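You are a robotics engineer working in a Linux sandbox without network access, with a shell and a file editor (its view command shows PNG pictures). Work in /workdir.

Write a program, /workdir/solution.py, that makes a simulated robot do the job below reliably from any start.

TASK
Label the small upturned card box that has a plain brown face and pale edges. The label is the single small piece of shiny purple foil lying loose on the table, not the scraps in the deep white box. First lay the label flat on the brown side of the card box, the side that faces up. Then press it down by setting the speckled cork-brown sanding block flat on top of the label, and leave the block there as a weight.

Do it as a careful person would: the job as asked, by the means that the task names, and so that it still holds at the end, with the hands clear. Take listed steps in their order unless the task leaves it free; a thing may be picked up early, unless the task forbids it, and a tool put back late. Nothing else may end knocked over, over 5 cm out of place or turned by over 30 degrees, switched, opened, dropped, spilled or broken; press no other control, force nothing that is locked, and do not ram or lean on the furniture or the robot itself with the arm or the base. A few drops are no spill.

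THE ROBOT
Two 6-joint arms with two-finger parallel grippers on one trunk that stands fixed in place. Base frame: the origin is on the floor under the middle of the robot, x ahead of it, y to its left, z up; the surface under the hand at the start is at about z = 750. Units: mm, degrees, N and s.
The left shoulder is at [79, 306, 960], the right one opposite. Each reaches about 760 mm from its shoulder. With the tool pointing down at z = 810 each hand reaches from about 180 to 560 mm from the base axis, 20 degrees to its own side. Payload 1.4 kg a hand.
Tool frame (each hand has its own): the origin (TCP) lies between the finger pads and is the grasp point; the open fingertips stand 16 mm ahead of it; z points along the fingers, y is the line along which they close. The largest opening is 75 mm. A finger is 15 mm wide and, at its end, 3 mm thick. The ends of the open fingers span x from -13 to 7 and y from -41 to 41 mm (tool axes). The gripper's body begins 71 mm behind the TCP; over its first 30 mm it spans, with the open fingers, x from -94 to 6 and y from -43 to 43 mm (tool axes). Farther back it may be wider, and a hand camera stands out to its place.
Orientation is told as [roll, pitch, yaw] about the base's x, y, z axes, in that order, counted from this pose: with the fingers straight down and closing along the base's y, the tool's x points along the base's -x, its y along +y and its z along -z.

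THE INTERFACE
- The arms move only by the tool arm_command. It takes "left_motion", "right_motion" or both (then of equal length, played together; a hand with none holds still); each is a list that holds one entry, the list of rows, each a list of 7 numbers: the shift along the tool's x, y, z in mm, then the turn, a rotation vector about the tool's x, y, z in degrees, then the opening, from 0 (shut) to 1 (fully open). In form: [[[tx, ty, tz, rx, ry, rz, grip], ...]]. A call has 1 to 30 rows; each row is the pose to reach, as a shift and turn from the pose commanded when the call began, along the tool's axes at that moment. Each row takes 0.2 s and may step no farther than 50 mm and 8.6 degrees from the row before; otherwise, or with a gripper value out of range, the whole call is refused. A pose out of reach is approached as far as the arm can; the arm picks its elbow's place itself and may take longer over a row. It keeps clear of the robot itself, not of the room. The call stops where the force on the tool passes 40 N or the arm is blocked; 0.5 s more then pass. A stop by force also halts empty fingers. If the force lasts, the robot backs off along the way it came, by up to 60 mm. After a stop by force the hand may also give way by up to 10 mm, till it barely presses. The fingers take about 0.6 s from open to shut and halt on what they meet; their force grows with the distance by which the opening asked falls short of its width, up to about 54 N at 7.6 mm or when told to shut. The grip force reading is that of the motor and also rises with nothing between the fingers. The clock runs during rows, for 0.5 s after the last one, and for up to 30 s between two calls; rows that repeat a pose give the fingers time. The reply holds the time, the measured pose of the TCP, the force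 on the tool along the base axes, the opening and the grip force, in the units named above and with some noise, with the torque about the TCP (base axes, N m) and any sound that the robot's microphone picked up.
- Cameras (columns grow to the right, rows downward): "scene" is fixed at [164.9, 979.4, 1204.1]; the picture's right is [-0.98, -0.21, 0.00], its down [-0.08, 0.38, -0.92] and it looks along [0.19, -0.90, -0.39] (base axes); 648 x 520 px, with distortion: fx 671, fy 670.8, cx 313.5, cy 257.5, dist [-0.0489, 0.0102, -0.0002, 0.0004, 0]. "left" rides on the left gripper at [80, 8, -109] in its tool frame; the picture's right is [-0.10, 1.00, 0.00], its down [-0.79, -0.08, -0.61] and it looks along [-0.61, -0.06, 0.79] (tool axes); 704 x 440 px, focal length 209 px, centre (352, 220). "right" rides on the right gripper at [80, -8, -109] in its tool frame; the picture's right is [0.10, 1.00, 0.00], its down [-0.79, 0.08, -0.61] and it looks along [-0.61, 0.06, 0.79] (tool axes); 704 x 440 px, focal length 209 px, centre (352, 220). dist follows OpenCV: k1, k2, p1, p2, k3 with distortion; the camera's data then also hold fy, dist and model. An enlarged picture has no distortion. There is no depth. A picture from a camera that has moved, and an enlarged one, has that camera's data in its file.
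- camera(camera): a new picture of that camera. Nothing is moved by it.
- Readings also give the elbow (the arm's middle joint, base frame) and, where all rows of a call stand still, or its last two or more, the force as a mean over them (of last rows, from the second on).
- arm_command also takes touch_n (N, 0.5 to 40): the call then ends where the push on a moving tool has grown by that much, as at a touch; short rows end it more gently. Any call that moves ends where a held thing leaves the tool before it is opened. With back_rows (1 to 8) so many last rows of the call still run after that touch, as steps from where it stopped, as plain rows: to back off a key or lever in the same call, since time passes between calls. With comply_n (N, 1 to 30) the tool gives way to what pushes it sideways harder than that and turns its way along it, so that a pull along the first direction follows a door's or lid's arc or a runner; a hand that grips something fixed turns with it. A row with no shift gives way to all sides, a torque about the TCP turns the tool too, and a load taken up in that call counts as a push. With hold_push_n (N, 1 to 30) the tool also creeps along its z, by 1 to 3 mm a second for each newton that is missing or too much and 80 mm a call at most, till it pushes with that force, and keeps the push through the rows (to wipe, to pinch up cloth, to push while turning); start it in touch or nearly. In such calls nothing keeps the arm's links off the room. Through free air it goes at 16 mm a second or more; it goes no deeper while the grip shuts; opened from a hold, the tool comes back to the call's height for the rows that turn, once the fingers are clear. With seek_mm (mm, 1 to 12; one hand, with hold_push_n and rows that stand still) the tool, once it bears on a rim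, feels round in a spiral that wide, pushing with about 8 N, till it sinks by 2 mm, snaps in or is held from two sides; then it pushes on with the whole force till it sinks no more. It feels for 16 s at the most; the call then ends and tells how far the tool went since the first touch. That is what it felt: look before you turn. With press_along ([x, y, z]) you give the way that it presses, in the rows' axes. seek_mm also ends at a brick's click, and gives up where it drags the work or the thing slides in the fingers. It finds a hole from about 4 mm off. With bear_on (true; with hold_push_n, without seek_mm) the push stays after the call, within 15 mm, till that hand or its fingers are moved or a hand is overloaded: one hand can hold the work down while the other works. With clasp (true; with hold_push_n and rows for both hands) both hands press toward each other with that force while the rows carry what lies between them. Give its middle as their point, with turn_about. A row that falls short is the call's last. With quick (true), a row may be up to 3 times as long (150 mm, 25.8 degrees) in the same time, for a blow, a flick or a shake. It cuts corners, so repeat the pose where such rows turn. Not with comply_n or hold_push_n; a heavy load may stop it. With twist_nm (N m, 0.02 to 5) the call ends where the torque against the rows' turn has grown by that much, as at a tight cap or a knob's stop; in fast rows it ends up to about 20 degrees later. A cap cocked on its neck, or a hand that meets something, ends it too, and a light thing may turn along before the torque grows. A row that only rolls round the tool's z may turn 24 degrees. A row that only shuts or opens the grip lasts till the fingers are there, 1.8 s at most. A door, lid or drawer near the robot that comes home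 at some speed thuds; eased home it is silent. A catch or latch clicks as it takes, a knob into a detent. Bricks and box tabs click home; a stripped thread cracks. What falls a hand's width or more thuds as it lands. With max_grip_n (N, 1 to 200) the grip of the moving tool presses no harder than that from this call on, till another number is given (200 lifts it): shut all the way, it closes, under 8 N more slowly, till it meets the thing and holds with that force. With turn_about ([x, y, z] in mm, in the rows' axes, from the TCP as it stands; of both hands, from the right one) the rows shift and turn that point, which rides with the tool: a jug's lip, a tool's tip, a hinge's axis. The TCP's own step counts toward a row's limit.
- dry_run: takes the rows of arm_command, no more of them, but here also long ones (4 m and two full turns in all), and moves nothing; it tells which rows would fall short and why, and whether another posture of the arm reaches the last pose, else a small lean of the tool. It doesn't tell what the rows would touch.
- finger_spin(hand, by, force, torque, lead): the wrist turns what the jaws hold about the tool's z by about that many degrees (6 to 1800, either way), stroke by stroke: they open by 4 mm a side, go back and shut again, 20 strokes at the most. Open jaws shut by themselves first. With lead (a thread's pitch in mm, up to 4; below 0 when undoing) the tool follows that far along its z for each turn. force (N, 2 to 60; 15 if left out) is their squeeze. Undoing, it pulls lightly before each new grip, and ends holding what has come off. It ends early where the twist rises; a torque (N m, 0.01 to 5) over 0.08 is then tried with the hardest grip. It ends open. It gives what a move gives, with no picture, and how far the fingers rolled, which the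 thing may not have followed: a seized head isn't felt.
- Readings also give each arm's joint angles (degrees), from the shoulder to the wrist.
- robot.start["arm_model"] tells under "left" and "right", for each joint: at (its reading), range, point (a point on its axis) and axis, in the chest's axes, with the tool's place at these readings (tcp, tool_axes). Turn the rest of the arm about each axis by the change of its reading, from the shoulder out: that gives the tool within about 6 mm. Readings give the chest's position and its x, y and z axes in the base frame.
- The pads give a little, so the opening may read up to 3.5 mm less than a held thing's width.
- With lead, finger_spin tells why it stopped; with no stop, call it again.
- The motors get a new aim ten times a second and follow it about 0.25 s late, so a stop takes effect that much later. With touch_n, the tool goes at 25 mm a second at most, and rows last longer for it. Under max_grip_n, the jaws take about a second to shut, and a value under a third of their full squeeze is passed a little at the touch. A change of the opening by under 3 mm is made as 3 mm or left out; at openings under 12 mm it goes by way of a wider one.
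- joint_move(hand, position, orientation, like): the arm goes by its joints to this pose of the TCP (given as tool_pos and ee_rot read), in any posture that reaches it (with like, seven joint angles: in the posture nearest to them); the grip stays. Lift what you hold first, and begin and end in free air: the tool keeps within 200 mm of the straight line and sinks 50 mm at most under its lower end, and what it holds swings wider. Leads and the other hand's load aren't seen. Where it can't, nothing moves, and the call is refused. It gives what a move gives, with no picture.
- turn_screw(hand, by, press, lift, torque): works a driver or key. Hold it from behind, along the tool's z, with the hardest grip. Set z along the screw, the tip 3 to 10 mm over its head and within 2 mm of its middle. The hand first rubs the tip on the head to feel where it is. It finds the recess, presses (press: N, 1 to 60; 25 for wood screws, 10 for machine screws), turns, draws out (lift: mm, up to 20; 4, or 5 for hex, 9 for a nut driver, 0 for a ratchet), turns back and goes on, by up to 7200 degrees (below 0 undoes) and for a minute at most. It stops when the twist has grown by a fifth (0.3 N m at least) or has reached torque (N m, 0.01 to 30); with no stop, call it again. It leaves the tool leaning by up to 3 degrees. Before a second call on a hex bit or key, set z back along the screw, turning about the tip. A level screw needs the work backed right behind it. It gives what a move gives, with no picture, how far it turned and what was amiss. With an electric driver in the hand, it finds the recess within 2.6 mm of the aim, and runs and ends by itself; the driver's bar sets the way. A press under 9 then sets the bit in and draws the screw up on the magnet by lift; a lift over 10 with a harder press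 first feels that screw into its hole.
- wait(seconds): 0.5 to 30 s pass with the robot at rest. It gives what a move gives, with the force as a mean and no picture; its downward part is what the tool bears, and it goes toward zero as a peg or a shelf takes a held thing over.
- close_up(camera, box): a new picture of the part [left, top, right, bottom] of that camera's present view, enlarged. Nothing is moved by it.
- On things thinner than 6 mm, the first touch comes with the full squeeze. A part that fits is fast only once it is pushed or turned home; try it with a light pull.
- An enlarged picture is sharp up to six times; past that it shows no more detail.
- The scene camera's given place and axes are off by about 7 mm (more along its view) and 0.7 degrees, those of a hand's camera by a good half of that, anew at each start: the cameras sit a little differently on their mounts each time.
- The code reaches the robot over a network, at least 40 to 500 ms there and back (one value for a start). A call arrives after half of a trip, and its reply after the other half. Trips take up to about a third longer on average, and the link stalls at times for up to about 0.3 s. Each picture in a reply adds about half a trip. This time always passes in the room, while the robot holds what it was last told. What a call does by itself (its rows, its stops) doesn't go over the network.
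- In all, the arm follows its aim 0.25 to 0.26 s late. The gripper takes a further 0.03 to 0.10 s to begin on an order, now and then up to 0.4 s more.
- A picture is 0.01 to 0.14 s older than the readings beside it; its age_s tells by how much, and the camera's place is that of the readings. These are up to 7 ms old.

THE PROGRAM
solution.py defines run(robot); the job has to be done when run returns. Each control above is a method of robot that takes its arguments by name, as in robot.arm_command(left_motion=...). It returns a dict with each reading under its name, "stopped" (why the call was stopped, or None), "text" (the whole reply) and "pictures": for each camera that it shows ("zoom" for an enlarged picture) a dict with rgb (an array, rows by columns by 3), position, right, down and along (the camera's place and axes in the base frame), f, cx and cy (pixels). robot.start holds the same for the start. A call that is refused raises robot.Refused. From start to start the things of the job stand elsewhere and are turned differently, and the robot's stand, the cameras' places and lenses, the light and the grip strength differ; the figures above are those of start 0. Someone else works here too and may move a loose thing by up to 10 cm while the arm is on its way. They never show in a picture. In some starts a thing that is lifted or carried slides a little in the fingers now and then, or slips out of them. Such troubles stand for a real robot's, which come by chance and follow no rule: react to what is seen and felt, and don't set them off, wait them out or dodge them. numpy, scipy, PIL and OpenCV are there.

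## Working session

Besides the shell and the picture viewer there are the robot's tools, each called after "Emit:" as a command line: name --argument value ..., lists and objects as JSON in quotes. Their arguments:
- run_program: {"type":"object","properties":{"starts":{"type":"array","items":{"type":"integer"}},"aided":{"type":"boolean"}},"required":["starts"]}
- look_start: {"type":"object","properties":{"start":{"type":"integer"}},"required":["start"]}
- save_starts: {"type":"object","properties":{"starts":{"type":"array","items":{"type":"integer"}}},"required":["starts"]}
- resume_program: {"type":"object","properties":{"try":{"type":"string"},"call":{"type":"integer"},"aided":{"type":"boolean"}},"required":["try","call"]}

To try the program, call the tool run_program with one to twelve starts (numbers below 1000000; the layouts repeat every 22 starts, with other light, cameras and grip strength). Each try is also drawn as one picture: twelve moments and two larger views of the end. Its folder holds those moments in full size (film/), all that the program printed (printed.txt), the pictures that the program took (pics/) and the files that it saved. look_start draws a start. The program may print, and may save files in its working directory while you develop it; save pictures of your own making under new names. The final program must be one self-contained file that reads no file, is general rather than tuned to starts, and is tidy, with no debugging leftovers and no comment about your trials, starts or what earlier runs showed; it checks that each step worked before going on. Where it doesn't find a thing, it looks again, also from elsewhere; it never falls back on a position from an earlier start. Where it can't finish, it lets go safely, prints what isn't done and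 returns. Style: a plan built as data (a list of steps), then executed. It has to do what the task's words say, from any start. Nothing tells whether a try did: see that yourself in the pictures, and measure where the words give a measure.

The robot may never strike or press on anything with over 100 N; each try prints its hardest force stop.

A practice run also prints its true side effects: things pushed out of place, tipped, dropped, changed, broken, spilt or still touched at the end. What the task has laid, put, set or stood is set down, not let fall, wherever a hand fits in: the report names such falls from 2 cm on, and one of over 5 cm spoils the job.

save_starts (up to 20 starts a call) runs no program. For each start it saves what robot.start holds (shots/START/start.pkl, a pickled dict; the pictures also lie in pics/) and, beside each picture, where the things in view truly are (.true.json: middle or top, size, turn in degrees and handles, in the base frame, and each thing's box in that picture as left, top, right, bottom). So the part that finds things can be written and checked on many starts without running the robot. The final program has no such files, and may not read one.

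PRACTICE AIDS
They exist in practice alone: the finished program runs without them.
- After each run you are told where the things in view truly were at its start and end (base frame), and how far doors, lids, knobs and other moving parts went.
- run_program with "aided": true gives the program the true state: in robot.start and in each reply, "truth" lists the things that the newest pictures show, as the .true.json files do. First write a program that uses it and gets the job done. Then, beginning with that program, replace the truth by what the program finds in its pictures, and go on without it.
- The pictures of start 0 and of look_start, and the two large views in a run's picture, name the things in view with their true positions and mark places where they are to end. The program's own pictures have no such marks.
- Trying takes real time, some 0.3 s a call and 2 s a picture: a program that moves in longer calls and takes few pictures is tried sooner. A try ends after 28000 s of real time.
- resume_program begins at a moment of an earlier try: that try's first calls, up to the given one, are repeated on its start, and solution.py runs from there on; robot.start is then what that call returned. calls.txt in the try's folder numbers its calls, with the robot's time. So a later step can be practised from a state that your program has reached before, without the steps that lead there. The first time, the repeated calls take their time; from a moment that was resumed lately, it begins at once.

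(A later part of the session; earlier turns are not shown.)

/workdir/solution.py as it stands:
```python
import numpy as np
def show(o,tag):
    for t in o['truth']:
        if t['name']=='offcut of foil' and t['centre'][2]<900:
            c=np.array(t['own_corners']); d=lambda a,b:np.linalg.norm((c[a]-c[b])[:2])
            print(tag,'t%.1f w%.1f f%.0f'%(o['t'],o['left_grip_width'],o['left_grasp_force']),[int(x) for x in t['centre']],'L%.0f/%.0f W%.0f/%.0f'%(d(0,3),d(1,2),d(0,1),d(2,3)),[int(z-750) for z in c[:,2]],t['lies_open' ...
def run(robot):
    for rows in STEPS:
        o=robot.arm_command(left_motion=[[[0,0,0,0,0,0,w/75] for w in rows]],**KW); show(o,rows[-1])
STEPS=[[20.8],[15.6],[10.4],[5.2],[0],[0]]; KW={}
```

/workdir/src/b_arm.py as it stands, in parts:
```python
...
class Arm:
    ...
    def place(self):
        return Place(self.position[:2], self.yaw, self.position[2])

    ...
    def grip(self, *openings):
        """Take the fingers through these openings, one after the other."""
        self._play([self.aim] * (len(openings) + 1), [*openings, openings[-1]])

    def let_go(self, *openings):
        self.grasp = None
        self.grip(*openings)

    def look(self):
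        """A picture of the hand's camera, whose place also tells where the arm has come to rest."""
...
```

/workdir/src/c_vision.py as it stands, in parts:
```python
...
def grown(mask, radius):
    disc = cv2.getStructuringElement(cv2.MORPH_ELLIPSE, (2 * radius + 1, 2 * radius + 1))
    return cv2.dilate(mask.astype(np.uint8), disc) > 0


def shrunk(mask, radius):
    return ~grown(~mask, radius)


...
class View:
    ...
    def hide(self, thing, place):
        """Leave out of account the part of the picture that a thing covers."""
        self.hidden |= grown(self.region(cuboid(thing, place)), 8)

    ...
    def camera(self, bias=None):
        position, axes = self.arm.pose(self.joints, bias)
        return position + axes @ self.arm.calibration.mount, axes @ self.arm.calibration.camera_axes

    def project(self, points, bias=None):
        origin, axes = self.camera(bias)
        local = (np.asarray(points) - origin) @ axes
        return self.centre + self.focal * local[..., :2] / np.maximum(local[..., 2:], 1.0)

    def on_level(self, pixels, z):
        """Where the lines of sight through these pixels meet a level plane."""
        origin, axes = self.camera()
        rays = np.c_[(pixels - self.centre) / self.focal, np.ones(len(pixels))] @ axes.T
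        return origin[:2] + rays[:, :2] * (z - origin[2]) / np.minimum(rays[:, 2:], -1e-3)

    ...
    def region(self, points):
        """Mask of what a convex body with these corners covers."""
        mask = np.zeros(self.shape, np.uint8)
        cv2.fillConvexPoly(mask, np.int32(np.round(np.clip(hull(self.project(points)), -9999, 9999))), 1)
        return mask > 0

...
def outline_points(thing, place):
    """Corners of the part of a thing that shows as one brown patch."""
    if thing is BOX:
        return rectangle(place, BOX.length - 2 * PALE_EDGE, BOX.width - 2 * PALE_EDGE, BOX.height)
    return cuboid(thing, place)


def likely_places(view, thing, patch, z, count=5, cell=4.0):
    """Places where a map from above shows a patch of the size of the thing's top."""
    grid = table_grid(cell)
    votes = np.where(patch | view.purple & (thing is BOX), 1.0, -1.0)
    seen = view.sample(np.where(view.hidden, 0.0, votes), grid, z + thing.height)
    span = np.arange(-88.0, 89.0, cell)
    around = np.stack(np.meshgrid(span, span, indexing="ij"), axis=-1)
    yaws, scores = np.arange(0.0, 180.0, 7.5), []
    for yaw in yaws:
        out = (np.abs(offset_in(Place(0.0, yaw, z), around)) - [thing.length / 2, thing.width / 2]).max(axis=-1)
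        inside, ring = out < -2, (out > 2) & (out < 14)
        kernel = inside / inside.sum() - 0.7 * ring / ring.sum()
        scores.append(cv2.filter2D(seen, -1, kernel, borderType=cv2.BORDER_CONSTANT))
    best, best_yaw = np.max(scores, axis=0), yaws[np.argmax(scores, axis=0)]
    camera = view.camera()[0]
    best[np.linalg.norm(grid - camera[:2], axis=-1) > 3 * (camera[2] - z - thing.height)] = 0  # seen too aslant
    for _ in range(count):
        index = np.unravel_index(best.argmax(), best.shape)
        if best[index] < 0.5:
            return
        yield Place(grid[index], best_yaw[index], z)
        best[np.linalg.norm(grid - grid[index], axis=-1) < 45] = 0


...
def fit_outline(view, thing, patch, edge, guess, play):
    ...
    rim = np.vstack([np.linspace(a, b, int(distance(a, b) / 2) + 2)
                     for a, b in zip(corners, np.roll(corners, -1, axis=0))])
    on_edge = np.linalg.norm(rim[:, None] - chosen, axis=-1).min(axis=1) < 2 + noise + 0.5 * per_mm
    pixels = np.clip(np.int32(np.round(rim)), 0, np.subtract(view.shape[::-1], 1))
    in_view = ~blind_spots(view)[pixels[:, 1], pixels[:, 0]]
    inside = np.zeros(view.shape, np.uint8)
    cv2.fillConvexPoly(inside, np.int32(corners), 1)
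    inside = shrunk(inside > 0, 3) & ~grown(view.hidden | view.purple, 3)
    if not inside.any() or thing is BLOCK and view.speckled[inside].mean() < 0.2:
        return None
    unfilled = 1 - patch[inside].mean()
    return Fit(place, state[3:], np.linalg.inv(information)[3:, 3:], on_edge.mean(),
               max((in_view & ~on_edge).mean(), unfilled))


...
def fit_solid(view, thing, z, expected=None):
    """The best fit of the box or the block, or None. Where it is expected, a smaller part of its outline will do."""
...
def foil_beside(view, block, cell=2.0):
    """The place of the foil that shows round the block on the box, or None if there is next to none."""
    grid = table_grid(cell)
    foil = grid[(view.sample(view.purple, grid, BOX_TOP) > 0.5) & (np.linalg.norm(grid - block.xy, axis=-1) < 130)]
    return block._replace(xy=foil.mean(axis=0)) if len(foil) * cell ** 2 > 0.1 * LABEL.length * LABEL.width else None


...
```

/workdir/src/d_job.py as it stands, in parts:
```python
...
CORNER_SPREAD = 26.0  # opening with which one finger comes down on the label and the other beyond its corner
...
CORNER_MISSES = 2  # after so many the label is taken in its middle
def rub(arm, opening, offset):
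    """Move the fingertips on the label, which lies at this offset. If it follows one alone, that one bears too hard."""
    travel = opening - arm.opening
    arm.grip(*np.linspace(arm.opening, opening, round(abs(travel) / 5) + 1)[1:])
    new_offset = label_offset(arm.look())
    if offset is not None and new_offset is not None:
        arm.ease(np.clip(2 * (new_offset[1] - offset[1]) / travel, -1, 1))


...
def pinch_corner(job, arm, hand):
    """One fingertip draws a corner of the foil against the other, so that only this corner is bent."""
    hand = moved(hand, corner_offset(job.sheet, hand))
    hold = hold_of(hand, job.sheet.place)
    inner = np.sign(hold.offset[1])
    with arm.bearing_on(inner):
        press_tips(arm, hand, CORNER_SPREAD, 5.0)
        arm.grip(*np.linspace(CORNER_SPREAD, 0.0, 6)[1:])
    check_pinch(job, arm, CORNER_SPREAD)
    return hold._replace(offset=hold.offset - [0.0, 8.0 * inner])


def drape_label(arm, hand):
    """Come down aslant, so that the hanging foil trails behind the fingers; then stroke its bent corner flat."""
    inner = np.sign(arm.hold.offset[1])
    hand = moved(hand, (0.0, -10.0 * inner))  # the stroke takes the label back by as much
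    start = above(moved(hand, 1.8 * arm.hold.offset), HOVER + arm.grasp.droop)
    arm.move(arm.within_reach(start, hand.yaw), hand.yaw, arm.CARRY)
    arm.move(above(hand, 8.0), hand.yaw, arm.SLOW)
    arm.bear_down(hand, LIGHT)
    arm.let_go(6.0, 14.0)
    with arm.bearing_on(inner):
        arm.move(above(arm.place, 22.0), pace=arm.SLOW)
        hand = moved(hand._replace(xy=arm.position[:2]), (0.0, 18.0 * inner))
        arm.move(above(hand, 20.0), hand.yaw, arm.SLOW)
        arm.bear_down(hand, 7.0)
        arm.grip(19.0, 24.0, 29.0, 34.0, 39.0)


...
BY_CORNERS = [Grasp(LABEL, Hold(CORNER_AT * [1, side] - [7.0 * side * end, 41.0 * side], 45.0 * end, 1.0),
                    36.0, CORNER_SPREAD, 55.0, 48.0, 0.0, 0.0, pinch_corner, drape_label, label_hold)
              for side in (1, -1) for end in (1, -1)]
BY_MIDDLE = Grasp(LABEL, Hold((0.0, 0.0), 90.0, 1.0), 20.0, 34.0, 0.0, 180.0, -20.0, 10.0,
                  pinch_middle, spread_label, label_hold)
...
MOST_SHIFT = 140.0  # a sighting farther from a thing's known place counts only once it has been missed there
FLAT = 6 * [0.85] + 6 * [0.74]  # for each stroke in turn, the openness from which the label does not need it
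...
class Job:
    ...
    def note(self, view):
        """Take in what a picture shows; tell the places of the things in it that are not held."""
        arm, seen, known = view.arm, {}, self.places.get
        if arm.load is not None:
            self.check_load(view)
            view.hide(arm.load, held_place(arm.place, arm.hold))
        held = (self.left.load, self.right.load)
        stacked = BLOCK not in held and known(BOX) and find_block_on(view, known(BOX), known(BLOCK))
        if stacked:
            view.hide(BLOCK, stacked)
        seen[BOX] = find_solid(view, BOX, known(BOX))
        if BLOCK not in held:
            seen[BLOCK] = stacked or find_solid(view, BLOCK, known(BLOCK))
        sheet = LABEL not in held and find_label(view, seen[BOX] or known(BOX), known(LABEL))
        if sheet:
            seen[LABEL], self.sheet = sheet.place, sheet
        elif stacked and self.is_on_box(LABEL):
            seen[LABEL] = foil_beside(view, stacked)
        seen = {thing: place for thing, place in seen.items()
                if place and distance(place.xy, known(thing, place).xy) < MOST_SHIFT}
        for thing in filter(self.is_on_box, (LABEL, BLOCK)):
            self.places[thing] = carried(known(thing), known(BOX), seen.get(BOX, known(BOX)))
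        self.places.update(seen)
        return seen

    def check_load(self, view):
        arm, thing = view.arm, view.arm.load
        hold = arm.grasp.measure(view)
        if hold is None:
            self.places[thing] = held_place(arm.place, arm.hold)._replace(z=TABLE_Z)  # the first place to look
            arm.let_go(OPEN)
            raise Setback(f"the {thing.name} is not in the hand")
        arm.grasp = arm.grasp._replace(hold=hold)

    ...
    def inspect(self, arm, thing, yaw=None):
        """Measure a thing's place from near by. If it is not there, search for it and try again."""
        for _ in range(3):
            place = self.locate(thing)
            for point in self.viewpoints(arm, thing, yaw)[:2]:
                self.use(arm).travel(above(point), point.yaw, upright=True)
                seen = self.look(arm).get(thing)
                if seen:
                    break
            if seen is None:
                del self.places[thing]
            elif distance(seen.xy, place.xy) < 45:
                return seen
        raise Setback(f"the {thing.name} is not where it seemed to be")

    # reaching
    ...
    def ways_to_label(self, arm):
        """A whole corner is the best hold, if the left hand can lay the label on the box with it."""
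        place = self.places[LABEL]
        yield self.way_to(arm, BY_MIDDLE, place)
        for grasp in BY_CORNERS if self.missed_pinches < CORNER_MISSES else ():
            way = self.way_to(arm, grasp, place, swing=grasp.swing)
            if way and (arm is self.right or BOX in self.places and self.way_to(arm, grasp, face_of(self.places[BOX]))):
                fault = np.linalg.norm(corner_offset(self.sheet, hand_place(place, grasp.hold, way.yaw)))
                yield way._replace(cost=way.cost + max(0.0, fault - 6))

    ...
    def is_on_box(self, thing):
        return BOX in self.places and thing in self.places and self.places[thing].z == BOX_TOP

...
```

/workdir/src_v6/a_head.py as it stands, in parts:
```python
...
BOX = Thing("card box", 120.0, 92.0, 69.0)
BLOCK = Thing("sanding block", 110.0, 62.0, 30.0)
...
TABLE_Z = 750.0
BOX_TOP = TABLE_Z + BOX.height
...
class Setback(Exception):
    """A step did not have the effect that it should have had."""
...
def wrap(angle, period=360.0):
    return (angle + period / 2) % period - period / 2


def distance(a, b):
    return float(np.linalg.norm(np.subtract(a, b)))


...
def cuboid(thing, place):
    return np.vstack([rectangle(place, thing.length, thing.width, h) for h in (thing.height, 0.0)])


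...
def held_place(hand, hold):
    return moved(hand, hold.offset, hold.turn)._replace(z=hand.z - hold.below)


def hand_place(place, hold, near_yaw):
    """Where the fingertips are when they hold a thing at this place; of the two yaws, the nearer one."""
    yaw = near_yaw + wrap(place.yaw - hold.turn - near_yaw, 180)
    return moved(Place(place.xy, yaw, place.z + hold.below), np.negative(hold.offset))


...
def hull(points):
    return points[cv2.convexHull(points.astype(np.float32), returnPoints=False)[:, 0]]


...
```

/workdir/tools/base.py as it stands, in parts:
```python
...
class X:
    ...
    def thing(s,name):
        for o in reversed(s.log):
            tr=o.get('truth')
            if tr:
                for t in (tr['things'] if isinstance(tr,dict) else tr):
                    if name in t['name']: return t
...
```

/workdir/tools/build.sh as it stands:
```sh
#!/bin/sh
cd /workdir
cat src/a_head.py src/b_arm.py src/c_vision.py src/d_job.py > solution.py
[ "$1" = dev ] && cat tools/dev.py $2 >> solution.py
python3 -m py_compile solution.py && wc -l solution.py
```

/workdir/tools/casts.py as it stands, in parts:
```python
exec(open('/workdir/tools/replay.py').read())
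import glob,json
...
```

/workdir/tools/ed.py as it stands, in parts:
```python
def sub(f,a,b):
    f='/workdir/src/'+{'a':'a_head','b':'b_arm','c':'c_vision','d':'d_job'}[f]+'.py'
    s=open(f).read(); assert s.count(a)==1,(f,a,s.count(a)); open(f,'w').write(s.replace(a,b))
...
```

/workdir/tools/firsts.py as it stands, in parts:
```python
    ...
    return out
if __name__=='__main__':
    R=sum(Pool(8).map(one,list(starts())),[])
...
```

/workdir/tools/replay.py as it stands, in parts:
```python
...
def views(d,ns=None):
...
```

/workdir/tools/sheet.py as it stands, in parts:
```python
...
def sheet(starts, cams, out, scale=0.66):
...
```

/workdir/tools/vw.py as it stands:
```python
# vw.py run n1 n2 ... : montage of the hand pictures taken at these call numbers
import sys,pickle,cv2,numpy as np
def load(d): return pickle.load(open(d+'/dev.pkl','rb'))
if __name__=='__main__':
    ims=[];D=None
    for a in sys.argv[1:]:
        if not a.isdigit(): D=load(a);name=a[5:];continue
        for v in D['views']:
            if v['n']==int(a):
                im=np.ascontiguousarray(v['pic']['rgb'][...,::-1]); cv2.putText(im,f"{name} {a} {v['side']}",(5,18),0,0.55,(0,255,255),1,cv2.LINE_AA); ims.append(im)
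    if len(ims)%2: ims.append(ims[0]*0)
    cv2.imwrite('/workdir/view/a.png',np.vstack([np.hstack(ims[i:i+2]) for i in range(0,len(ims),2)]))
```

Emit:
resume_program --try "054_start209" --call 18 --aided true

```text
start 209: the program ran to its end; ended at 35 s after 6 calls; force stops 0; side effects: foil piece is still touched; picture: runs/064_start209/film.png
truly, at the start (base frame, mm): offcut of foil middle [375.0, 55.0, 754.0], its own corners [[333.0, 61.0, 761.0], [356.0, 19.0, 754.0], [417.0, 50.0, 756.0], [392.0, 91.0, 760.0]], 100% lying open; upturned card box middle [323.0, 273.0, 784.0], turned -3.0 degrees; sanding block middle [416.0, -98.0, 765.0], turned -73.0 degrees; free end of the tape middle [333.0, -328.0, 828.0], slid to 0.0 (shut 0.0, open 45.0); wooden box middle [369.0, 480.0, 846.0], turned 159.0 degrees; wooden pot middle [490.0, 38.0, 758.0], turned -50.0 degrees; swivel lid middle [373.0, 496.0, 851.0], turned to -0.0 degrees (shut 0.0, open 135.0); tape roll middle [417.0, -326.0, 808.0], turned to 0.0 degrees (shut 0.0, open 360.0); red tape dispenser middle [405.0, -326.0, 798.0], turned -88.0 degrees; swivel lid middle [547.0, 193.0, 780.0], turned to 128.7 degrees (shut 0.0, open 135.0); swivel lid middle [306.0, 512.0, 810.0], turned to -0.0 degrees (shut 0.0, open 135.0); wooden box middle [307.0, 528.0, 809.0], turned 169.0 degrees; wooden pot middle [548.0, 128.0, 761.0], turned -80.0 degrees; wooden pot lid middle [607.0, -137.0, 782.0], turned -108.0 degrees; wooden box middle [410.0, 527.0, 823.0], turned -70.0 degrees; wooden pot middle [605.0, -159.0, 779.0], turned -115.0 degrees
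truly, at the end (base frame, mm): offcut of foil middle [379.0, 60.0, 753.0], its own corners [[337.0, 63.0, 758.0], [364.0, 21.0, 755.0], [420.0, 60.0, 757.0], [388.0, 83.0, 751.0]], 100% lying open; upturned card box middle [323.0, 273.0, 784.0], turned -3.0 degrees; sanding block middle [416.0, -98.0, 765.0], turned -73.0 degrees; wooden pot middle [490.0, 38.0, 758.0], turned -50.0 degrees; free end of the tape middle [333.0, -328.0, 828.0], slid to 0.0 (shut 0.0, open 45.0); wooden box middle [550.0, 105.0, 763.0], turned -86.0 degrees; wooden pot middle [548.0, 128.0, 761.0], turned -80.0 degrees; swivel lid middle [547.0, 193.0, 780.0], turned to 128.7 degrees (shut 0.0, open 135.0); tape roll middle [417.0, -326.0, 808.0], turned to 0.0 degrees (shut 0.0, open 360.0); red tape dispenser middle [405.0, -326.0, 798.0], turned -88.0 degrees; small patterned box middle [382.0, -397.0, 758.0], turned -92.0 degrees; red gift box lid middle [386.0, -516.0, 783.0], turned -93.0 degrees; wooden pot lid middle [607.0, -137.0, 782.0], turned -108.0 degrees; wooden pot middle [605.0, -159.0, 779.0], turned -115.0 degrees; offcut of foil middle [562.0, -466.0, 933.0], its own corners [[522.0, -427.0, 920.0], [549.0, -521.0, 932.0], [602.0, -505.0, 946.0], [576.0, -413.0, 927.0]], 100% lying open; ball of spoilt foil middle [547.0, -494.0, 911.0], turned -74.0 degrees
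truly, parts that move: free end of the tape slides from 0 (shut) to 45 (open) mm: 0 at the start, 0 to 0 on the way, 0 at the end; swivel lid turns from 0 (shut) to 135 (open) degrees: -0 at the start, -0 to -0 on the way, -0 at the end; tape roll turns from 0 (shut) to 360 (open) degrees: 0 at the start, 0 to 0 on the way, 0 at the end; swivel lid turns from 0 (shut) to 135 (open) degrees: 128.7 at the start, 128.7 to 128.7 on the way, 128.7 at the end; swivel lid turns from 0 (shut) to 135 (open) degrees: -0 at the start, -0 to -0 on the way, -0 at the end; swivel lid turns from 0 (shut) to 135 (open) degrees: 128.7 at the start, 128.7 to 128.7 on the way, 128.7 at the end; swivel lid turns from 0 (shut) to 135 (open) degrees: -0 at the start, -0 to -0 on the way, -0 at the end
20.8 t29.6 w20.8 f0 [375, 57, 753] L67/68 W48/49 [6, 5, 6, 4] 1.0
15.6 t31.1 w16.0 f0 [376, 58, 752] L64/69 W48/45 [5, 6, 3, 4] 1.0
10.4 t32.0 w10.7 f0 [377, 60, 752] L61/68 W48/43 [5, 6, 3, 3] 1.0
5.2 t33.3 w4.8 f0 [378, 60, 753] L55/69 W49/39 [5, 4, 9, 1] 0.99
0 t34.3 w1.1 f55 [379, 60, 753] L55/68 W50/39 [8, 5, 7, 1] 1.0
0 t35.2 w1.1 f55 [379, 60, 753] L55/68 W50/39 [8, 5, 7, 1] 1.0
```

Emit:
resume_program --try "054_start210" --call 12 --aided true

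```text
start 210: the program ran to its end; ended at 38 s after 6 calls; force stops 0; side effects: foil piece is still touched; picture: runs/065_start210/film.png
truly, at the start (base frame, mm): offcut of foil middle [275.0, 55.0, 754.0], its own corners [[233.0, 61.0, 761.0], [256.0, 19.0, 754.0], [317.0, 50.0, 756.0], [292.0, 91.0, 760.0]], 100% lying open; upturned card box middle [264.0, 207.0, 784.0], turned 153.0 degrees; sanding block middle [400.0, -86.0, 765.0], turned 89.0 degrees; wooden pot middle [390.0, 38.0, 758.0], turned -50.0 degrees; swivel lid middle [447.0, 193.0, 780.0], turned to 128.7 degrees (shut 0.0, open 135.0); wooden box middle [450.0, 105.0, 763.0], turned -86.0 degrees; wooden pot middle [448.0, 128.0, 761.0], turned -80.0 degrees; wooden pot lid middle [507.0, -138.0, 782.0], turned -108.0 degrees; free end of the tape middle [233.0, -328.0, 828.0], slid to 0.0 (shut 0.0, open 45.0); tape roll middle [317.0, -326.0, 808.0], turned to 0.0 degrees (shut 0.0, open 360.0); wooden pot middle [536.0, -150.0, 783.0], turned 123.0 degrees; red tape dispenser middle [305.0, -326.0, 798.0], turned -89.0 degrees; wooden box middle [269.0, 480.0, 846.0], turned 159.0 degrees; wooden pot lid middle [534.0, -177.0, 774.0], turned -86.0 degrees; swivel lid middle [273.0, 496.0, 851.0], turned to -0.0 degrees (shut 0.0, open 135.0); wooden pot lid middle [571.0, -140.0, 783.0], turned -85.0 degrees
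truly, at the end (base frame, mm): offcut of foil middle [266.0, 49.0, 759.0], its own corners [[227.0, 44.0, 758.0], [262.0, 25.0, 764.0], [305.0, 60.0, 750.0], [264.0, 87.0, 762.0]], 88% lying open; upturned card box middle [264.0, 207.0, 784.0], turned 153.0 degrees; sanding block middle [400.0, -86.0, 765.0], turned 89.0 degrees; free end of the tape middle [233.0, -328.0, 828.0], slid to 0.0 (shut 0.0, open 45.0); wooden pot middle [390.0, 38.0, 758.0], turned -50.0 degrees; tape roll middle [317.0, -326.0, 808.0], turned to 0.0 degrees (shut 0.0, open 360.0); red tape dispenser middle [305.0, -326.0, 798.0], turned -89.0 degrees; wooden box middle [450.0, 105.0, 763.0], turned -86.0 degrees; small patterned box middle [282.0, -397.0, 758.0], turned -92.0 degrees; wooden pot middle [448.0, 128.0, 761.0], turned -80.0 degrees; offcut of foil middle [461.0, -466.0, 933.0], its own corners [[422.0, -427.0, 920.0], [449.0, -521.0, 932.0], [502.0, -505.0, 946.0], [476.0, -413.0, 927.0]], 100% lying open; red gift box lid middle [286.0, -516.0, 783.0], turned -93.0 degrees; swivel lid middle [447.0, 193.0, 780.0], turned to 128.7 degrees (shut 0.0, open 135.0); wooden pot lid middle [499.0, -297.0, 785.0], turned -105.0 degrees; ball of spoilt foil middle [466.0, -543.0, 910.0], turned 67.0 degrees; wooden pot lid middle [507.0, -138.0, 782.0], turned -108.0 degrees
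truly, parts that move: swivel lid turns from 0 (shut) to 135 (open) degrees: 128.7 at the start, 128.7 to 128.7 on the way, 128.7 at the end; free end of the tape slides from 0 (shut) to 45 (open) mm: 0 at the start, 0 to 0 on the way, 0 at the end; tape roll turns from 0 (shut) to 360 (open) degrees: 0 at the start, 0 to 0 on the way, 0 at the end; swivel lid turns from 0 (shut) to 135 (open) degrees: -0 at the start, -0 to -0 on the way, -0 at the end; swivel lid turns from 0 (shut) to 135 (open) degrees: 128.7 at the start, 128.7 to 128.7 on the way, 128.7 at the end
20.8 t26.4 w21.1 f0 [275, 54, 752] L66/68 W50/46 [2, 5, 8, 12] 1.0
15.6 t32.3 w16.0 f0 [274, 53, 752] L66/64 W47/47 [2, 6, 8, 12] 1.0
10.4 t34.2 w10.5 f1 [273, 51, 752] L67/60 W45/47 [2, 9, 8, 11] 1.0
5.2 t35.5 w5.1 f1 [273, 49, 753] L66/54 W44/48 [3, 12, 12, 12] 1.0
0 t36.8 w1.2 f56 [266, 49, 759] L57/55 W40/49 [8, 14, 0, 12] 0.88
0 t37.9 w1.2 f56 [266, 49, 759] L57/55 W40/49 [8, 14, 0, 12] 0.88
```

```bash
cd /workdir && cp -r src src_v7 && cat tools/ed.py && PYTHONPATH=tools python3 - <<'EOF'
from ed import *
sub('c','''    if not inside.any() or thing is BLOCK and view.speckled[inside].mean() < 0.2:
        return None
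''','''    if not inside.any() or (view.speckled[inside].mean() > 0.3) != (thing is BLOCK):
        return None
''')
sub('b','''    def let_go(self, *openings):
''','''    def grip_slowly(self, opening):
        """Move the fingers in small steps with a rest after each: foil that is pushed fast whips up and crumples."""
        for step in np.linspace(self.opening, opening, 1 + max(1, round(abs(opening - self.opening) / 5)))[1:]:
            self.grip(step)

    def let_go(self, *openings):
''')
sub('d','''    arm.grip(*np.linspace(arm.opening, opening, round(abs(travel) / 5) + 1)[1:])
''','''    arm.grip_slowly(opening)
''')
sub('d','''        arm.grip(*np.linspace(CORNER_SPREAD, 0.0, 6)[1:])
''','''        arm.grip_slowly(0.0)
''')
sub('d','''        arm.grip(19.0, 24.0, 29.0, 34.0, 39.0)
''','''        arm.grip_slowly(39.0)
''')
sub('d','''        if sheet:
            seen[LABEL], self.sheet = sheet.place, sheet
        elif stacked and self.is_on_box(LABEL):
            seen[LABEL] = foil_beside(view, stacked)
        seen = {thing: place for thing, place in seen.items()
                if place and distance(place.xy, known(thing, place).xy) < MOST_SHIFT}
''','''        if sheet:
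            seen[LABEL] = sheet.place
        elif stacked and self.is_on_box(LABEL):
            seen[LABEL] = foil_beside(view, stacked)
        seen = {thing: place for thing, place in seen.items() if place and self.trusts(view, thing, place)}
        if sheet and LABEL in seen:
            self.sheet = sheet
''')
sub('d','''    def check_load(self, view):
''','''    def trusts(self, view, thing, place):
        """A known place gives way only to a sighting from fairly straight above that is not far from it."""
        known = self.places.get(thing)
        return known is None or distance(place.xy, known.xy) < MOST_SHIFT and view.slant(place.xy, place.z) < 2

    def check_load(self, view):
''')
sub('c','''    def on_level(self, pixels, z):
''','''    def slant(self, xy, z):
        """How many times as far to the side of the camera as below it these points lie."""
        origin = self.camera()[0]
        return np.linalg.norm(xy - origin[:2], axis=-1) / (origin[2] - z)

    def on_level(self, pixels, z):
''')
sub('c','''    camera = view.camera()[0]
    best[np.linalg.norm(grid - camera[:2], axis=-1) > 3 * (camera[2] - z - thing.height)] = 0  # seen too aslant
''','''    best[view.slant(grid, z + thing.height) > 3] = 0
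''')
sub('d','''                del self.places[thing]
            elif distance(seen.xy, place.xy) < 45:
''','''                del self.places[thing]
            elif seen.z != place.z:
                break
            elif distance(seen.xy, place.xy) < 45:
''')
sub('d','''        for grasp in BY_CORNERS if self.missed_pinches < CORNER_MISSES else ():
''','''        for grasp in BY_CORNERS if self.missed_pinches < CORNER_MISSES and self.sheet.openness > FLAT[0] else ():
''')
EOF
grep -n "def hover_over" -A 20 src/d_job.py; grep -n "SHUT\|DOWN\|LOOK" runs/054_start200/dev.txt | sed -n 1,60p | cut -c1-170
```

```text
def sub(f,a,b):
    f='/workdir/src/'+{'a':'a_head','b':'b_arm','c':'c_vision','d':'d_job'}[f]+'.py'
    s=open(f).read(); assert s.count(a)==1,(f,a,s.count(a)); open(f,'w').write(s.replace(a,b))
def between(f,a,b,new):
    f='/workdir/src/'+{'a':'a_head','b':'b_arm','c':'c_vision','d':'d_job'}[f]+'.py'
    s=open(f).read(); assert s.count(a)==1,(f,a,s.count(a)); i=s.index(a); j=len(s) if b is None else s.index(b,i+1); open(f,'w').write(s[:i]+new+s[j:])
312:    def hover_over(self, arm, thing, way):
313-        """Bring the open hand to rest just over a thing, by sight; tell the hand's place for the grasp."""
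314-        if way is None:
315-            raise Setback(f"the {arm.side} hand cannot get at the {thing.name}")
316-        grasp, place = way.grasp, self.places[thing]
317-        hand = hand_place(place, grasp.hold, way.yaw)
318-        arm.pitch = way.pitch
319-        arm.travel(above(hand, grasp.hover), hand.yaw)
320-        for _ in range(4):
321-            arm.settle(above(hand, grasp.hover), hand.yaw, arm.CARRY)
322-            seen = self.look(arm).get(thing)
323-            if seen is None or distance(seen.xy, place.xy) > 25 or abs(wrap(seen.yaw - place.yaw, 180)) > 20:
324-                raise Setback(f"the {thing.name} has gone from under the hand")
325-            hand = hand_place(seen, grasp.hold, hand.yaw)
326-            if distance(hand.xy, arm.position[:2]) < 5 and abs(wrap(hand.yaw - arm.yaw)) < 5:
327-                return hand
328-        raise Setback(f"the hand does not come to rest over the {thing.name}")
329-
330-    def pick(self, arm, thing):
331-        """Take a thing from where it lies, lift it and see that it is held."""
332-        self.inspect(arm, thing)
1:  0   0.0 r LOOK  card[-5.3  3.2  1.3] sand[ 7.8 -2.1  0.8] labe[-0.8  0.3 -2.1] len69 o0.99 | b [-2.1 -1.9  5.2] sd [ 0.4  0.4  3.2] tw0.0 m [ 2.7  1.6 -2. ] 1 
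2:  0   0.0 l LOOK  card[ 1.4 -0.2 -0.4] sand[  7.2 -27.3   0.6] labe[-1.7 -8.4  3.9] len69 o0.86 | b [ 0.1 -0.5  2.6] sd [ 0.5  0.8  4.6] tw0.0 m [ 0.  0.  0.] 0 
7:  4   8.5 l LOOK   | b [ 0.1 -0.5  2.6] sd [ 0.5  0.8  4.6] tw0.0 m [ 0.  0.  0.] 0 
9:  6  12.6 l LOOK  sand[ 14.2 -27.8  -0.3] labe[  4.2 -11.4  -0.2] len67 o0.94 | b [-0.2 -0.6  3.1] sd [ 0.6  0.9  4.7] tw0.0 m [-8.9 -0.1  3.8] 1 
11:  8  16.7 l LOOK  labe[ 4.4  2.6 -1.9] len70 o0.96 | b [-0.2 -0.6  3.1] sd [ 0.6  0.9  4.7] tw0.0 m [-8.9 -0.1  3.8] 1 
13: 10  22.6 l LOOK  sand[ -2.3 -26.1  -0.7] labe[  0.3 -18.1  -2. ] len67 o0.98 | b [-0.1 -0.4  6.8] sd [ 0.6  0.9  4.3] tw-1.5 m [-8.9 -0.1  3.7] 2 
15: 12  27.0 l LOOK  labe[ 0.4 -5.  -1.8] len71 o1.00 | b [-0.1 -0.4  6.8] sd [ 0.6  0.9  4.3] tw-1.5 m [-8.9 -0.1  3.7] 2 
17: 14  30.9 l LOOK  labe[  7.  -19.3  -0.9] len68 o0.97 | b [-0.1 -0.4  6.8] sd [ 0.6  0.9  4.3] tw-1.5 m [-8.9 -0.1  3.7] 3 
21: 18  39.0 r LOOK  sand[ 4.8  0.8  1.5] labe[-2.   2.7 -1.3] len67 o0.98 | b [-2.1 -1.9  5.6] sd [ 0.5  0.5  3.4] tw0.0 m [ 2.7  1.6 -2. ] 1 
23: 20  42.6 r LOOK  card[-8.7 13.9  0.7] sand[ 0.9  6.   0.4] labe[-7.6  6.6 -4.3] len68 o1.08 | b [-1.3 -2.   7. ] sd [ 0.4  0.4  3.3] tw0.1 m [ 2.7  1.6 -2. ] 1 
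27: 24  49.9 l LOOK   | b [-0.1 -0.4  6.8] sd [ 0.6  0.9  4.3] tw-1.5 m [-8.9 -0.1  3.7] 4 
29: 26  53.7 l LOOK  labe[  3.4 -13.3  -1. ] len68 o0.96 | b [-0.1 -0.4  6.8] sd [ 0.6  0.9  4.3] tw-1.5 m [-8.9 -0.1  3.7] 5 
31: 28  57.9 l LOOK  labe[-1.5 -1.6 -3. ] len71 o0.98 | b [-0.1 -0.4  6.8] sd [ 0.6  0.9  4.3] tw-1.5 m [-8.9 -0.1  3.7] 5 
33: 30  63.6 l LOOK  card[  12.5 -408.1   35.3] labe[ 18.7 -38.7  -3.2] len72 o1.04 | b [-1.  -8.4 11.3] sd [ 0.7  0.7  5.8] tw-1.5 m [-8.9 -0.1  3.7] 6 
35: 32  67.2 l LOOK  labe[ 12.8 -19.8  -2.6] len72 o1.03 | b [-1.  -8.4 11.3] sd [ 0.7  0.7  5.8] tw-1.5 m [-8.9 -0.1  3.7] 6 
37: 34  70.5 l LOOK  card[   8.7 -383.6   29.4] labe[ 13.4 -18.9  -2.9] len74 o1.08 | b [-0.9 -8.4 15.6] sd [ 0.6  0.8  5.2] tw-1.5 m [-8.9 -0.1  3.7] 6 
40: 36  74.5 l LOOK  labe[ 12.2 -14.6  -2.7] len74 o1.10 | b [-0.9 -8.4 15.6] sd [ 0.6  0.8  5.2] tw-1.5 m [-8.9 -0.1  3.7] 7 
43: 39  81.7 l LOOK  labe[ -0.8 -12.6  -1.2] len75 o1.25 | b [-0.9 -8.4 15.6] sd [ 0.6  0.8  5.2] tw-1.5 m [-8.9 -0.1  3.7] 8 
45: 41  84.4 l LOOK  labe[ -0.  -15.7  -2.4] len77 o1.30 | b [-0.9 -8.4 15.6] sd [ 0.6  0.8  5.2] tw-1.5 m [-8.9 -0.1  3.7] 9 
54: 48  99.1 l LOOK  labe[ 11.  -16.3  -1.2] len69 o0.71 | b [-0.9 -8.4 15.6] sd [ 0.6  0.8  5.2] tw-1.5 m [-8.9 -0.1  3.7] 10 
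57: 51 108.1 l LOOK  labe[ -5.1 -18.6 -74.2] len71 o0.98 | b [-0.9 -8.4 15.6] sd [ 0.6  0.8  5.2] tw-1.5 m [-8.9 -0.1  3.7] 11 
62: 54 116.9 l LOOK  labe[ 12.3 -17.2  -2.1] len71 o0.72 | b [-0.9 -8.4 15.6] sd [ 0.6  0.8  5.2] tw-1.5 m [-8.9 -0.1  3.7] 12 
65: 57 125.5 l LOOK  labe[ -3.5 -16.9 -70.4] len73 o0.98 | b [-0.9 -8.4 15.6] sd [ 0.6  0.8  5.2] tw-1.5 m [-8.9 -0.1  3.7] 13 
70: 60 134.6 l LOOK  labe[ 11.9 -17.5  -2.3] len72 o0.72 | b [-0.9 -8.4 15.6] sd [ 0.6  0.8  5.2] tw-1.5 m [-8.9 -0.1  3.7] 14 
73: 63 143.2 l LOOK  labe[ -4.6 -17.2 -74.1] len70 o0.98 | b [-0.9 -8.4 15.6] sd [ 0.6  0.8  5.2] tw-1.5 m [-8.9 -0.   3.7] 15 
78: 66 152.1 l LOOK  labe[ 12.3 -17.5  -2.5] len72 o0.72 | b [-0.9 -8.4 15.6] sd [ 0.6  0.8  5.2] tw-1.5 m [-8.9 -0.   3.7] 16 
81: 69 161.0 l LOOK  labe[ -4.7 -16.8 -74.2] len71 o0.98 | b [-0.9 -8.4 15.6] sd [ 0.6  0.8  5.2] tw-1.5 m [-8.9 -0.   3.7] 17 
86: 72 169.8 l LOOK  labe[ 11.9 -17.6  -2. ] len71 o0.73 | b [-0.9 -8.4 15.6] sd [ 0.6  0.8  5.2] tw-1.5 m [-8.9 -0.   3.7] 18 
89: 75 178.6 l LOOK  labe[ -4.7 -16.1 -75.1] len69 o0.97 | b [-0.9 -8.4 15.6] sd [ 0.6  0.8  5.2] tw-1.5 m [-8.9 -0.   3.7] 19 
94: 78 187.6 l LOOK  labe[ 12.  -17.8  -2.1] len72 o0.72 | b [-0.9 -8.4 15.6] sd [ 0.6  0.8  5.2] tw-1.5 m [-8.9 -0.   3.7] 20 
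97: 81 196.6 l LOOK  labe[ -4.6 -16.5 -74.6] len70 o0.97 | b [-0.9 -8.4 15.6] sd [ 0.6  0.8  5.2] tw-1.5 m [-8.9 -0.   3.7] 21 
102: 84 205.6 l LOOK  labe[ 12.2 -17.9  -2. ] len71 o0.73 | b [-0.9 -8.4 15.6] sd [ 0.6  0.8  5.2] tw-1.5 m [-8.9 -0.   3.7] 22 
105: 87 214.5 l LOOK  labe[ -5.  -18.5 -74.2] len71 o0.98 | b [-0.9 -8.4 15.6] sd [ 0.6  0.8  5.2] tw-1.5 m [-8.9 -0.   3.7] 23 
110: 90 223.5 l LOOK  labe[ 12.  -17.3  -2. ] len71 o0.72 | b [-0.9 -8.4 15.6] sd [ 0.6  0.8  5.2] tw-1.5 m [-8.9 -0.   3.7] 24 
113: 93 232.3 l LOOK  labe[ -4.6 -17.9 -74.5] len70 o0.97 | b [-0.9 -8.4 15.6] sd [ 0.6  0.8  5.2] tw-1.5 m [-8.9 -0.   3.7] 25 
118: 96 241.5 l LOOK  labe[ 12.2 -17.8  -1.9] len71 o0.73 | b [-0.9 -8.4 15.6] sd [ 0.6  0.8  5.2] tw-1.5 m [-8.9 -0.   3.7] 26 
121: 99 250.4 l LOOK  labe[ -4.6 -16.7 -74.5] len70 o0.97 | b [-0.9 -8.4 15.6] sd [ 0.6  0.8  5.2] tw-1.5 m [-8.9 -0.   3.7] 27 
126:102 259.0 l LOOK  labe[ 12.3 -17.1  -2.8] len72 o0.73 | b [-0.9 -8.4 15.6] sd [ 0.6  0.8  5.2] tw-1.5 m [-8.9 -0.   3.7] 28 
129:105 267.8 l LOOK  labe[ -4.6 -17.1 -74.4] len70 o0.97 | b [-0.9 -8.4 15.6] sd [ 0.6  0.8  5.2] tw-1.5 m [-8.9 -0.   3.7] 29 
134:108 277.0 l LOOK  labe[ 12.3 -17.6  -2.1] len71 o0.73 | b [-0.9 -8.4 15.6] sd [ 0.6  0.8  5.2] tw-1.5 m [-8.9 -0.   3.7] 30 
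137:111 286.0 l LOOK  labe[ -4.8 -17.3 -74.5] len70 o0.97 | b [-0.9 -8.4 15.6] sd [ 0.6  0.8  5.2] tw-1.5 m [-8.9 -0.   3.7] 31 
142:114 294.9 l LOOK  labe[ 12.  -17.3  -2.2] len71 o0.72 | b [-0.9 -8.4 15.6] sd [ 0.6  0.8  5.2] tw-1.5 m [-8.9 -0.   3.7] 32 
145:117 304.0 l LOOK  labe[ -3.6 -16.4 -71.1] len73 o0.98 | b [-0.9 -8.4 15.6] sd [ 0.6  0.8  5.2] tw-1.5 m [-8.9 -0.   3.7] 33 
```

```bash
cd /workdir && PYTHONPATH=tools python3 - <<'EOF'
from ed import *
sub('d','''            seen = self.look(arm).get(thing)
            if seen is None or distance(seen.xy, place.xy) > 25 or abs(wrap(seen.yaw - place.yaw, 180)) > 20:
                raise Setback(f"the {thing.name} has gone from under the hand")
            hand = hand_place(seen, grasp.hold, hand.yaw)
''','''            seen = self.look(arm).get(thing)
            turned = seen and abs(wrap(seen.yaw - place.yaw, 180)) > 20
            if seen is None or distance(seen.xy, place.xy) > 25 or turned and grasp is not BY_MIDDLE:
                raise Setback(f"the {thing.name} has gone from under the hand")
            if turned:  # a creased label has no clear long side
                seen = seen._replace(yaw=place.yaw)
            hand = hand_place(seen, grasp.hold, hand.yaw)
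''')
EOF
cat > tools/speck.py <<'EOF'
exec(open('/workdir/tools/replay.py').read().replace("src/{n}","src_v7/{n}"))
import glob
from multiprocessing import Pool
def one(d):
    out=[]
    for v in views(d):
        a=v.arm
        for th in (BOX,BLOCK):
            if th is a.load:
                e=held_place(a.place,a.hold); f=fit_solid(v,th,e.z,e)
            elif v.places.get(BLOCK) and v.places[BLOCK].z>760:
                if th is BOX: v.hide(BLOCK,v.places[BLOCK]); f=fit_solid(v,th,TABLE_Z,v.places.get(th)); v.hidden=v.dark.copy()
                else: f=fit_solid(v,th,BOX_TOP,v.places.get(th))
            else:
                if a.load is not None: v.hide(a.load,held_place(a.place,a.hold))
                f=fit_solid(v,th,TABLE_Z,v.places.get(th)); v.hidden=v.dark.copy()
            if f:
                m=np.zeros(v.shape,np.uint8); cv2.fillConvexPoly(m,np.int32(hull(v.project(outline_points(th,f.place),f.bias))),1)
                h=v.hidden.copy()
                if th is BOX and v.places.get(BLOCK) and v.places[BLOCK].z>760: h|=grown(v.region(cuboid(BLOCK,v.places[BLOCK])),8)
                if th is BOX and a.load is not None: h|=grown(v.region(cuboid(a.load,held_place(a.place,a.hold))),8)
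                ins=shrunk(m>0,3)&~grown(h|v.purple,3)
                out.append((d[5:],v.rec['n'],th.name,round(float(v.speckled[ins].mean()),2)))
    return out
if __name__=='__main__':
    R=sum(Pool(2).map(one,sorted(glob.glob('runs/054_start20[1-7]')+glob.glob('runs/053*'))),[])
    for n in (BOX.name,BLOCK.name):
        r=sorted([x for x in R if x[2]==n],key=lambda x:x[3]); print(n,len(r),r[:6] if n==BLOCK.name else r[-6:])
EOF
time python3 tools/speck.py; sh tools/build.sh dev
```

```text
card box 176 [('054_start201', 83, 'card box', 0.14), ('054_start205', 64, 'card box', 0.14), ('054_start201', 45, 'card box', 0.18), ('053_start81', 44, 'card box', 0.3), ('054_start203', 48, 'card box', 0.51), ('053_start81', 0, 'card box', 0.96)]
sanding block 239 [('053_start81', 0, 'sanding block', 0.68), ('054_start201', 64, 'sanding block', 0.7), ('053_start81', 9, 'sanding block', 0.71), ('053_start81', 22, 'sanding block', 0.8), ('054_start204', 0, 'sanding block', 0.88), ('053_start74', 0, 'sanding block', 0.89)]
1470 solution.py
real	0m38.474s
user	1m11.862s
sys	0m0.703s
```

```bash
cd /workdir && grep -E "^ *(43|44) " runs/053_start81/dev.txt | cut -c1-200; grep -E "^ *(47|48) " runs/054_start203/dev.txt | cut -c1-200; grep -E "^ *(45|83) " runs/054_start201/dev.txt | cut -c1-200; python3 tools/vw.py runs/053_start81 44 runs/054_start203 48 runs/054_start201 45 83
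```

```text
 43  84.5 r move [446.6 -31.2 794. ] y65 p0 v22 err [-0.2  0.7  1.3] dy0.0 F [-6.7 -5.6  0.3] w75.0 
 44  84.5 r LOOK  card[-11.   20.3   1.1] sand[ 2.9  1.8  1.6] labe[-8.1 -2.6 -1.9]^ len58 o0.50 | b [-0.7 -1.3  5.4] sd [ 0.4  0.4  0.9] tw-1.2 m [ 1.  -3.3 -1.1] 3 
 47  94.2 l move [ 320.5  222.3  865. ] y-19 p3 v10 err [-0.6  1.9 -1.8] dy-0.2 F [-0.1  0.4  0.9] w61.2 sand[325.0, 220.0, 865.0] y-19.0 ft[850.0, 881.0]
 48  94.2 l LOOK   | b [ 3.  -3.1  1.8] sd [ 0.3  0.3  0.8] tw-0.5 m [ 2.   3.6 -2.2] 3 hold [ 2.6  0. ] 16.1
 45  92.4 r LOOK  card[-5.6  3.7  1. ] sand[ 0.1 -0.   1.1] labe[-4.  -7.7 23.5]^ len66 o0.88 | b [-1.7 -2.   6.2] sd [ 0.3  0.4  1.6] tw0.2 m [  0.1   0.6 -10.4] 3 
 83 172.2 r LOOK  card[-4.7  5.8  1.1] sand[-1.5 -0.2  0.6] labe[-1.7 -1.7  6.8]^ len65 o0.91 | b [-1.9 -1.8  4.1] sd [ 0.4  0.4  1.5] tw0.4 m [  0.    0.6 -10.4] 7 
 83 172.2 ===== pick up the block
```

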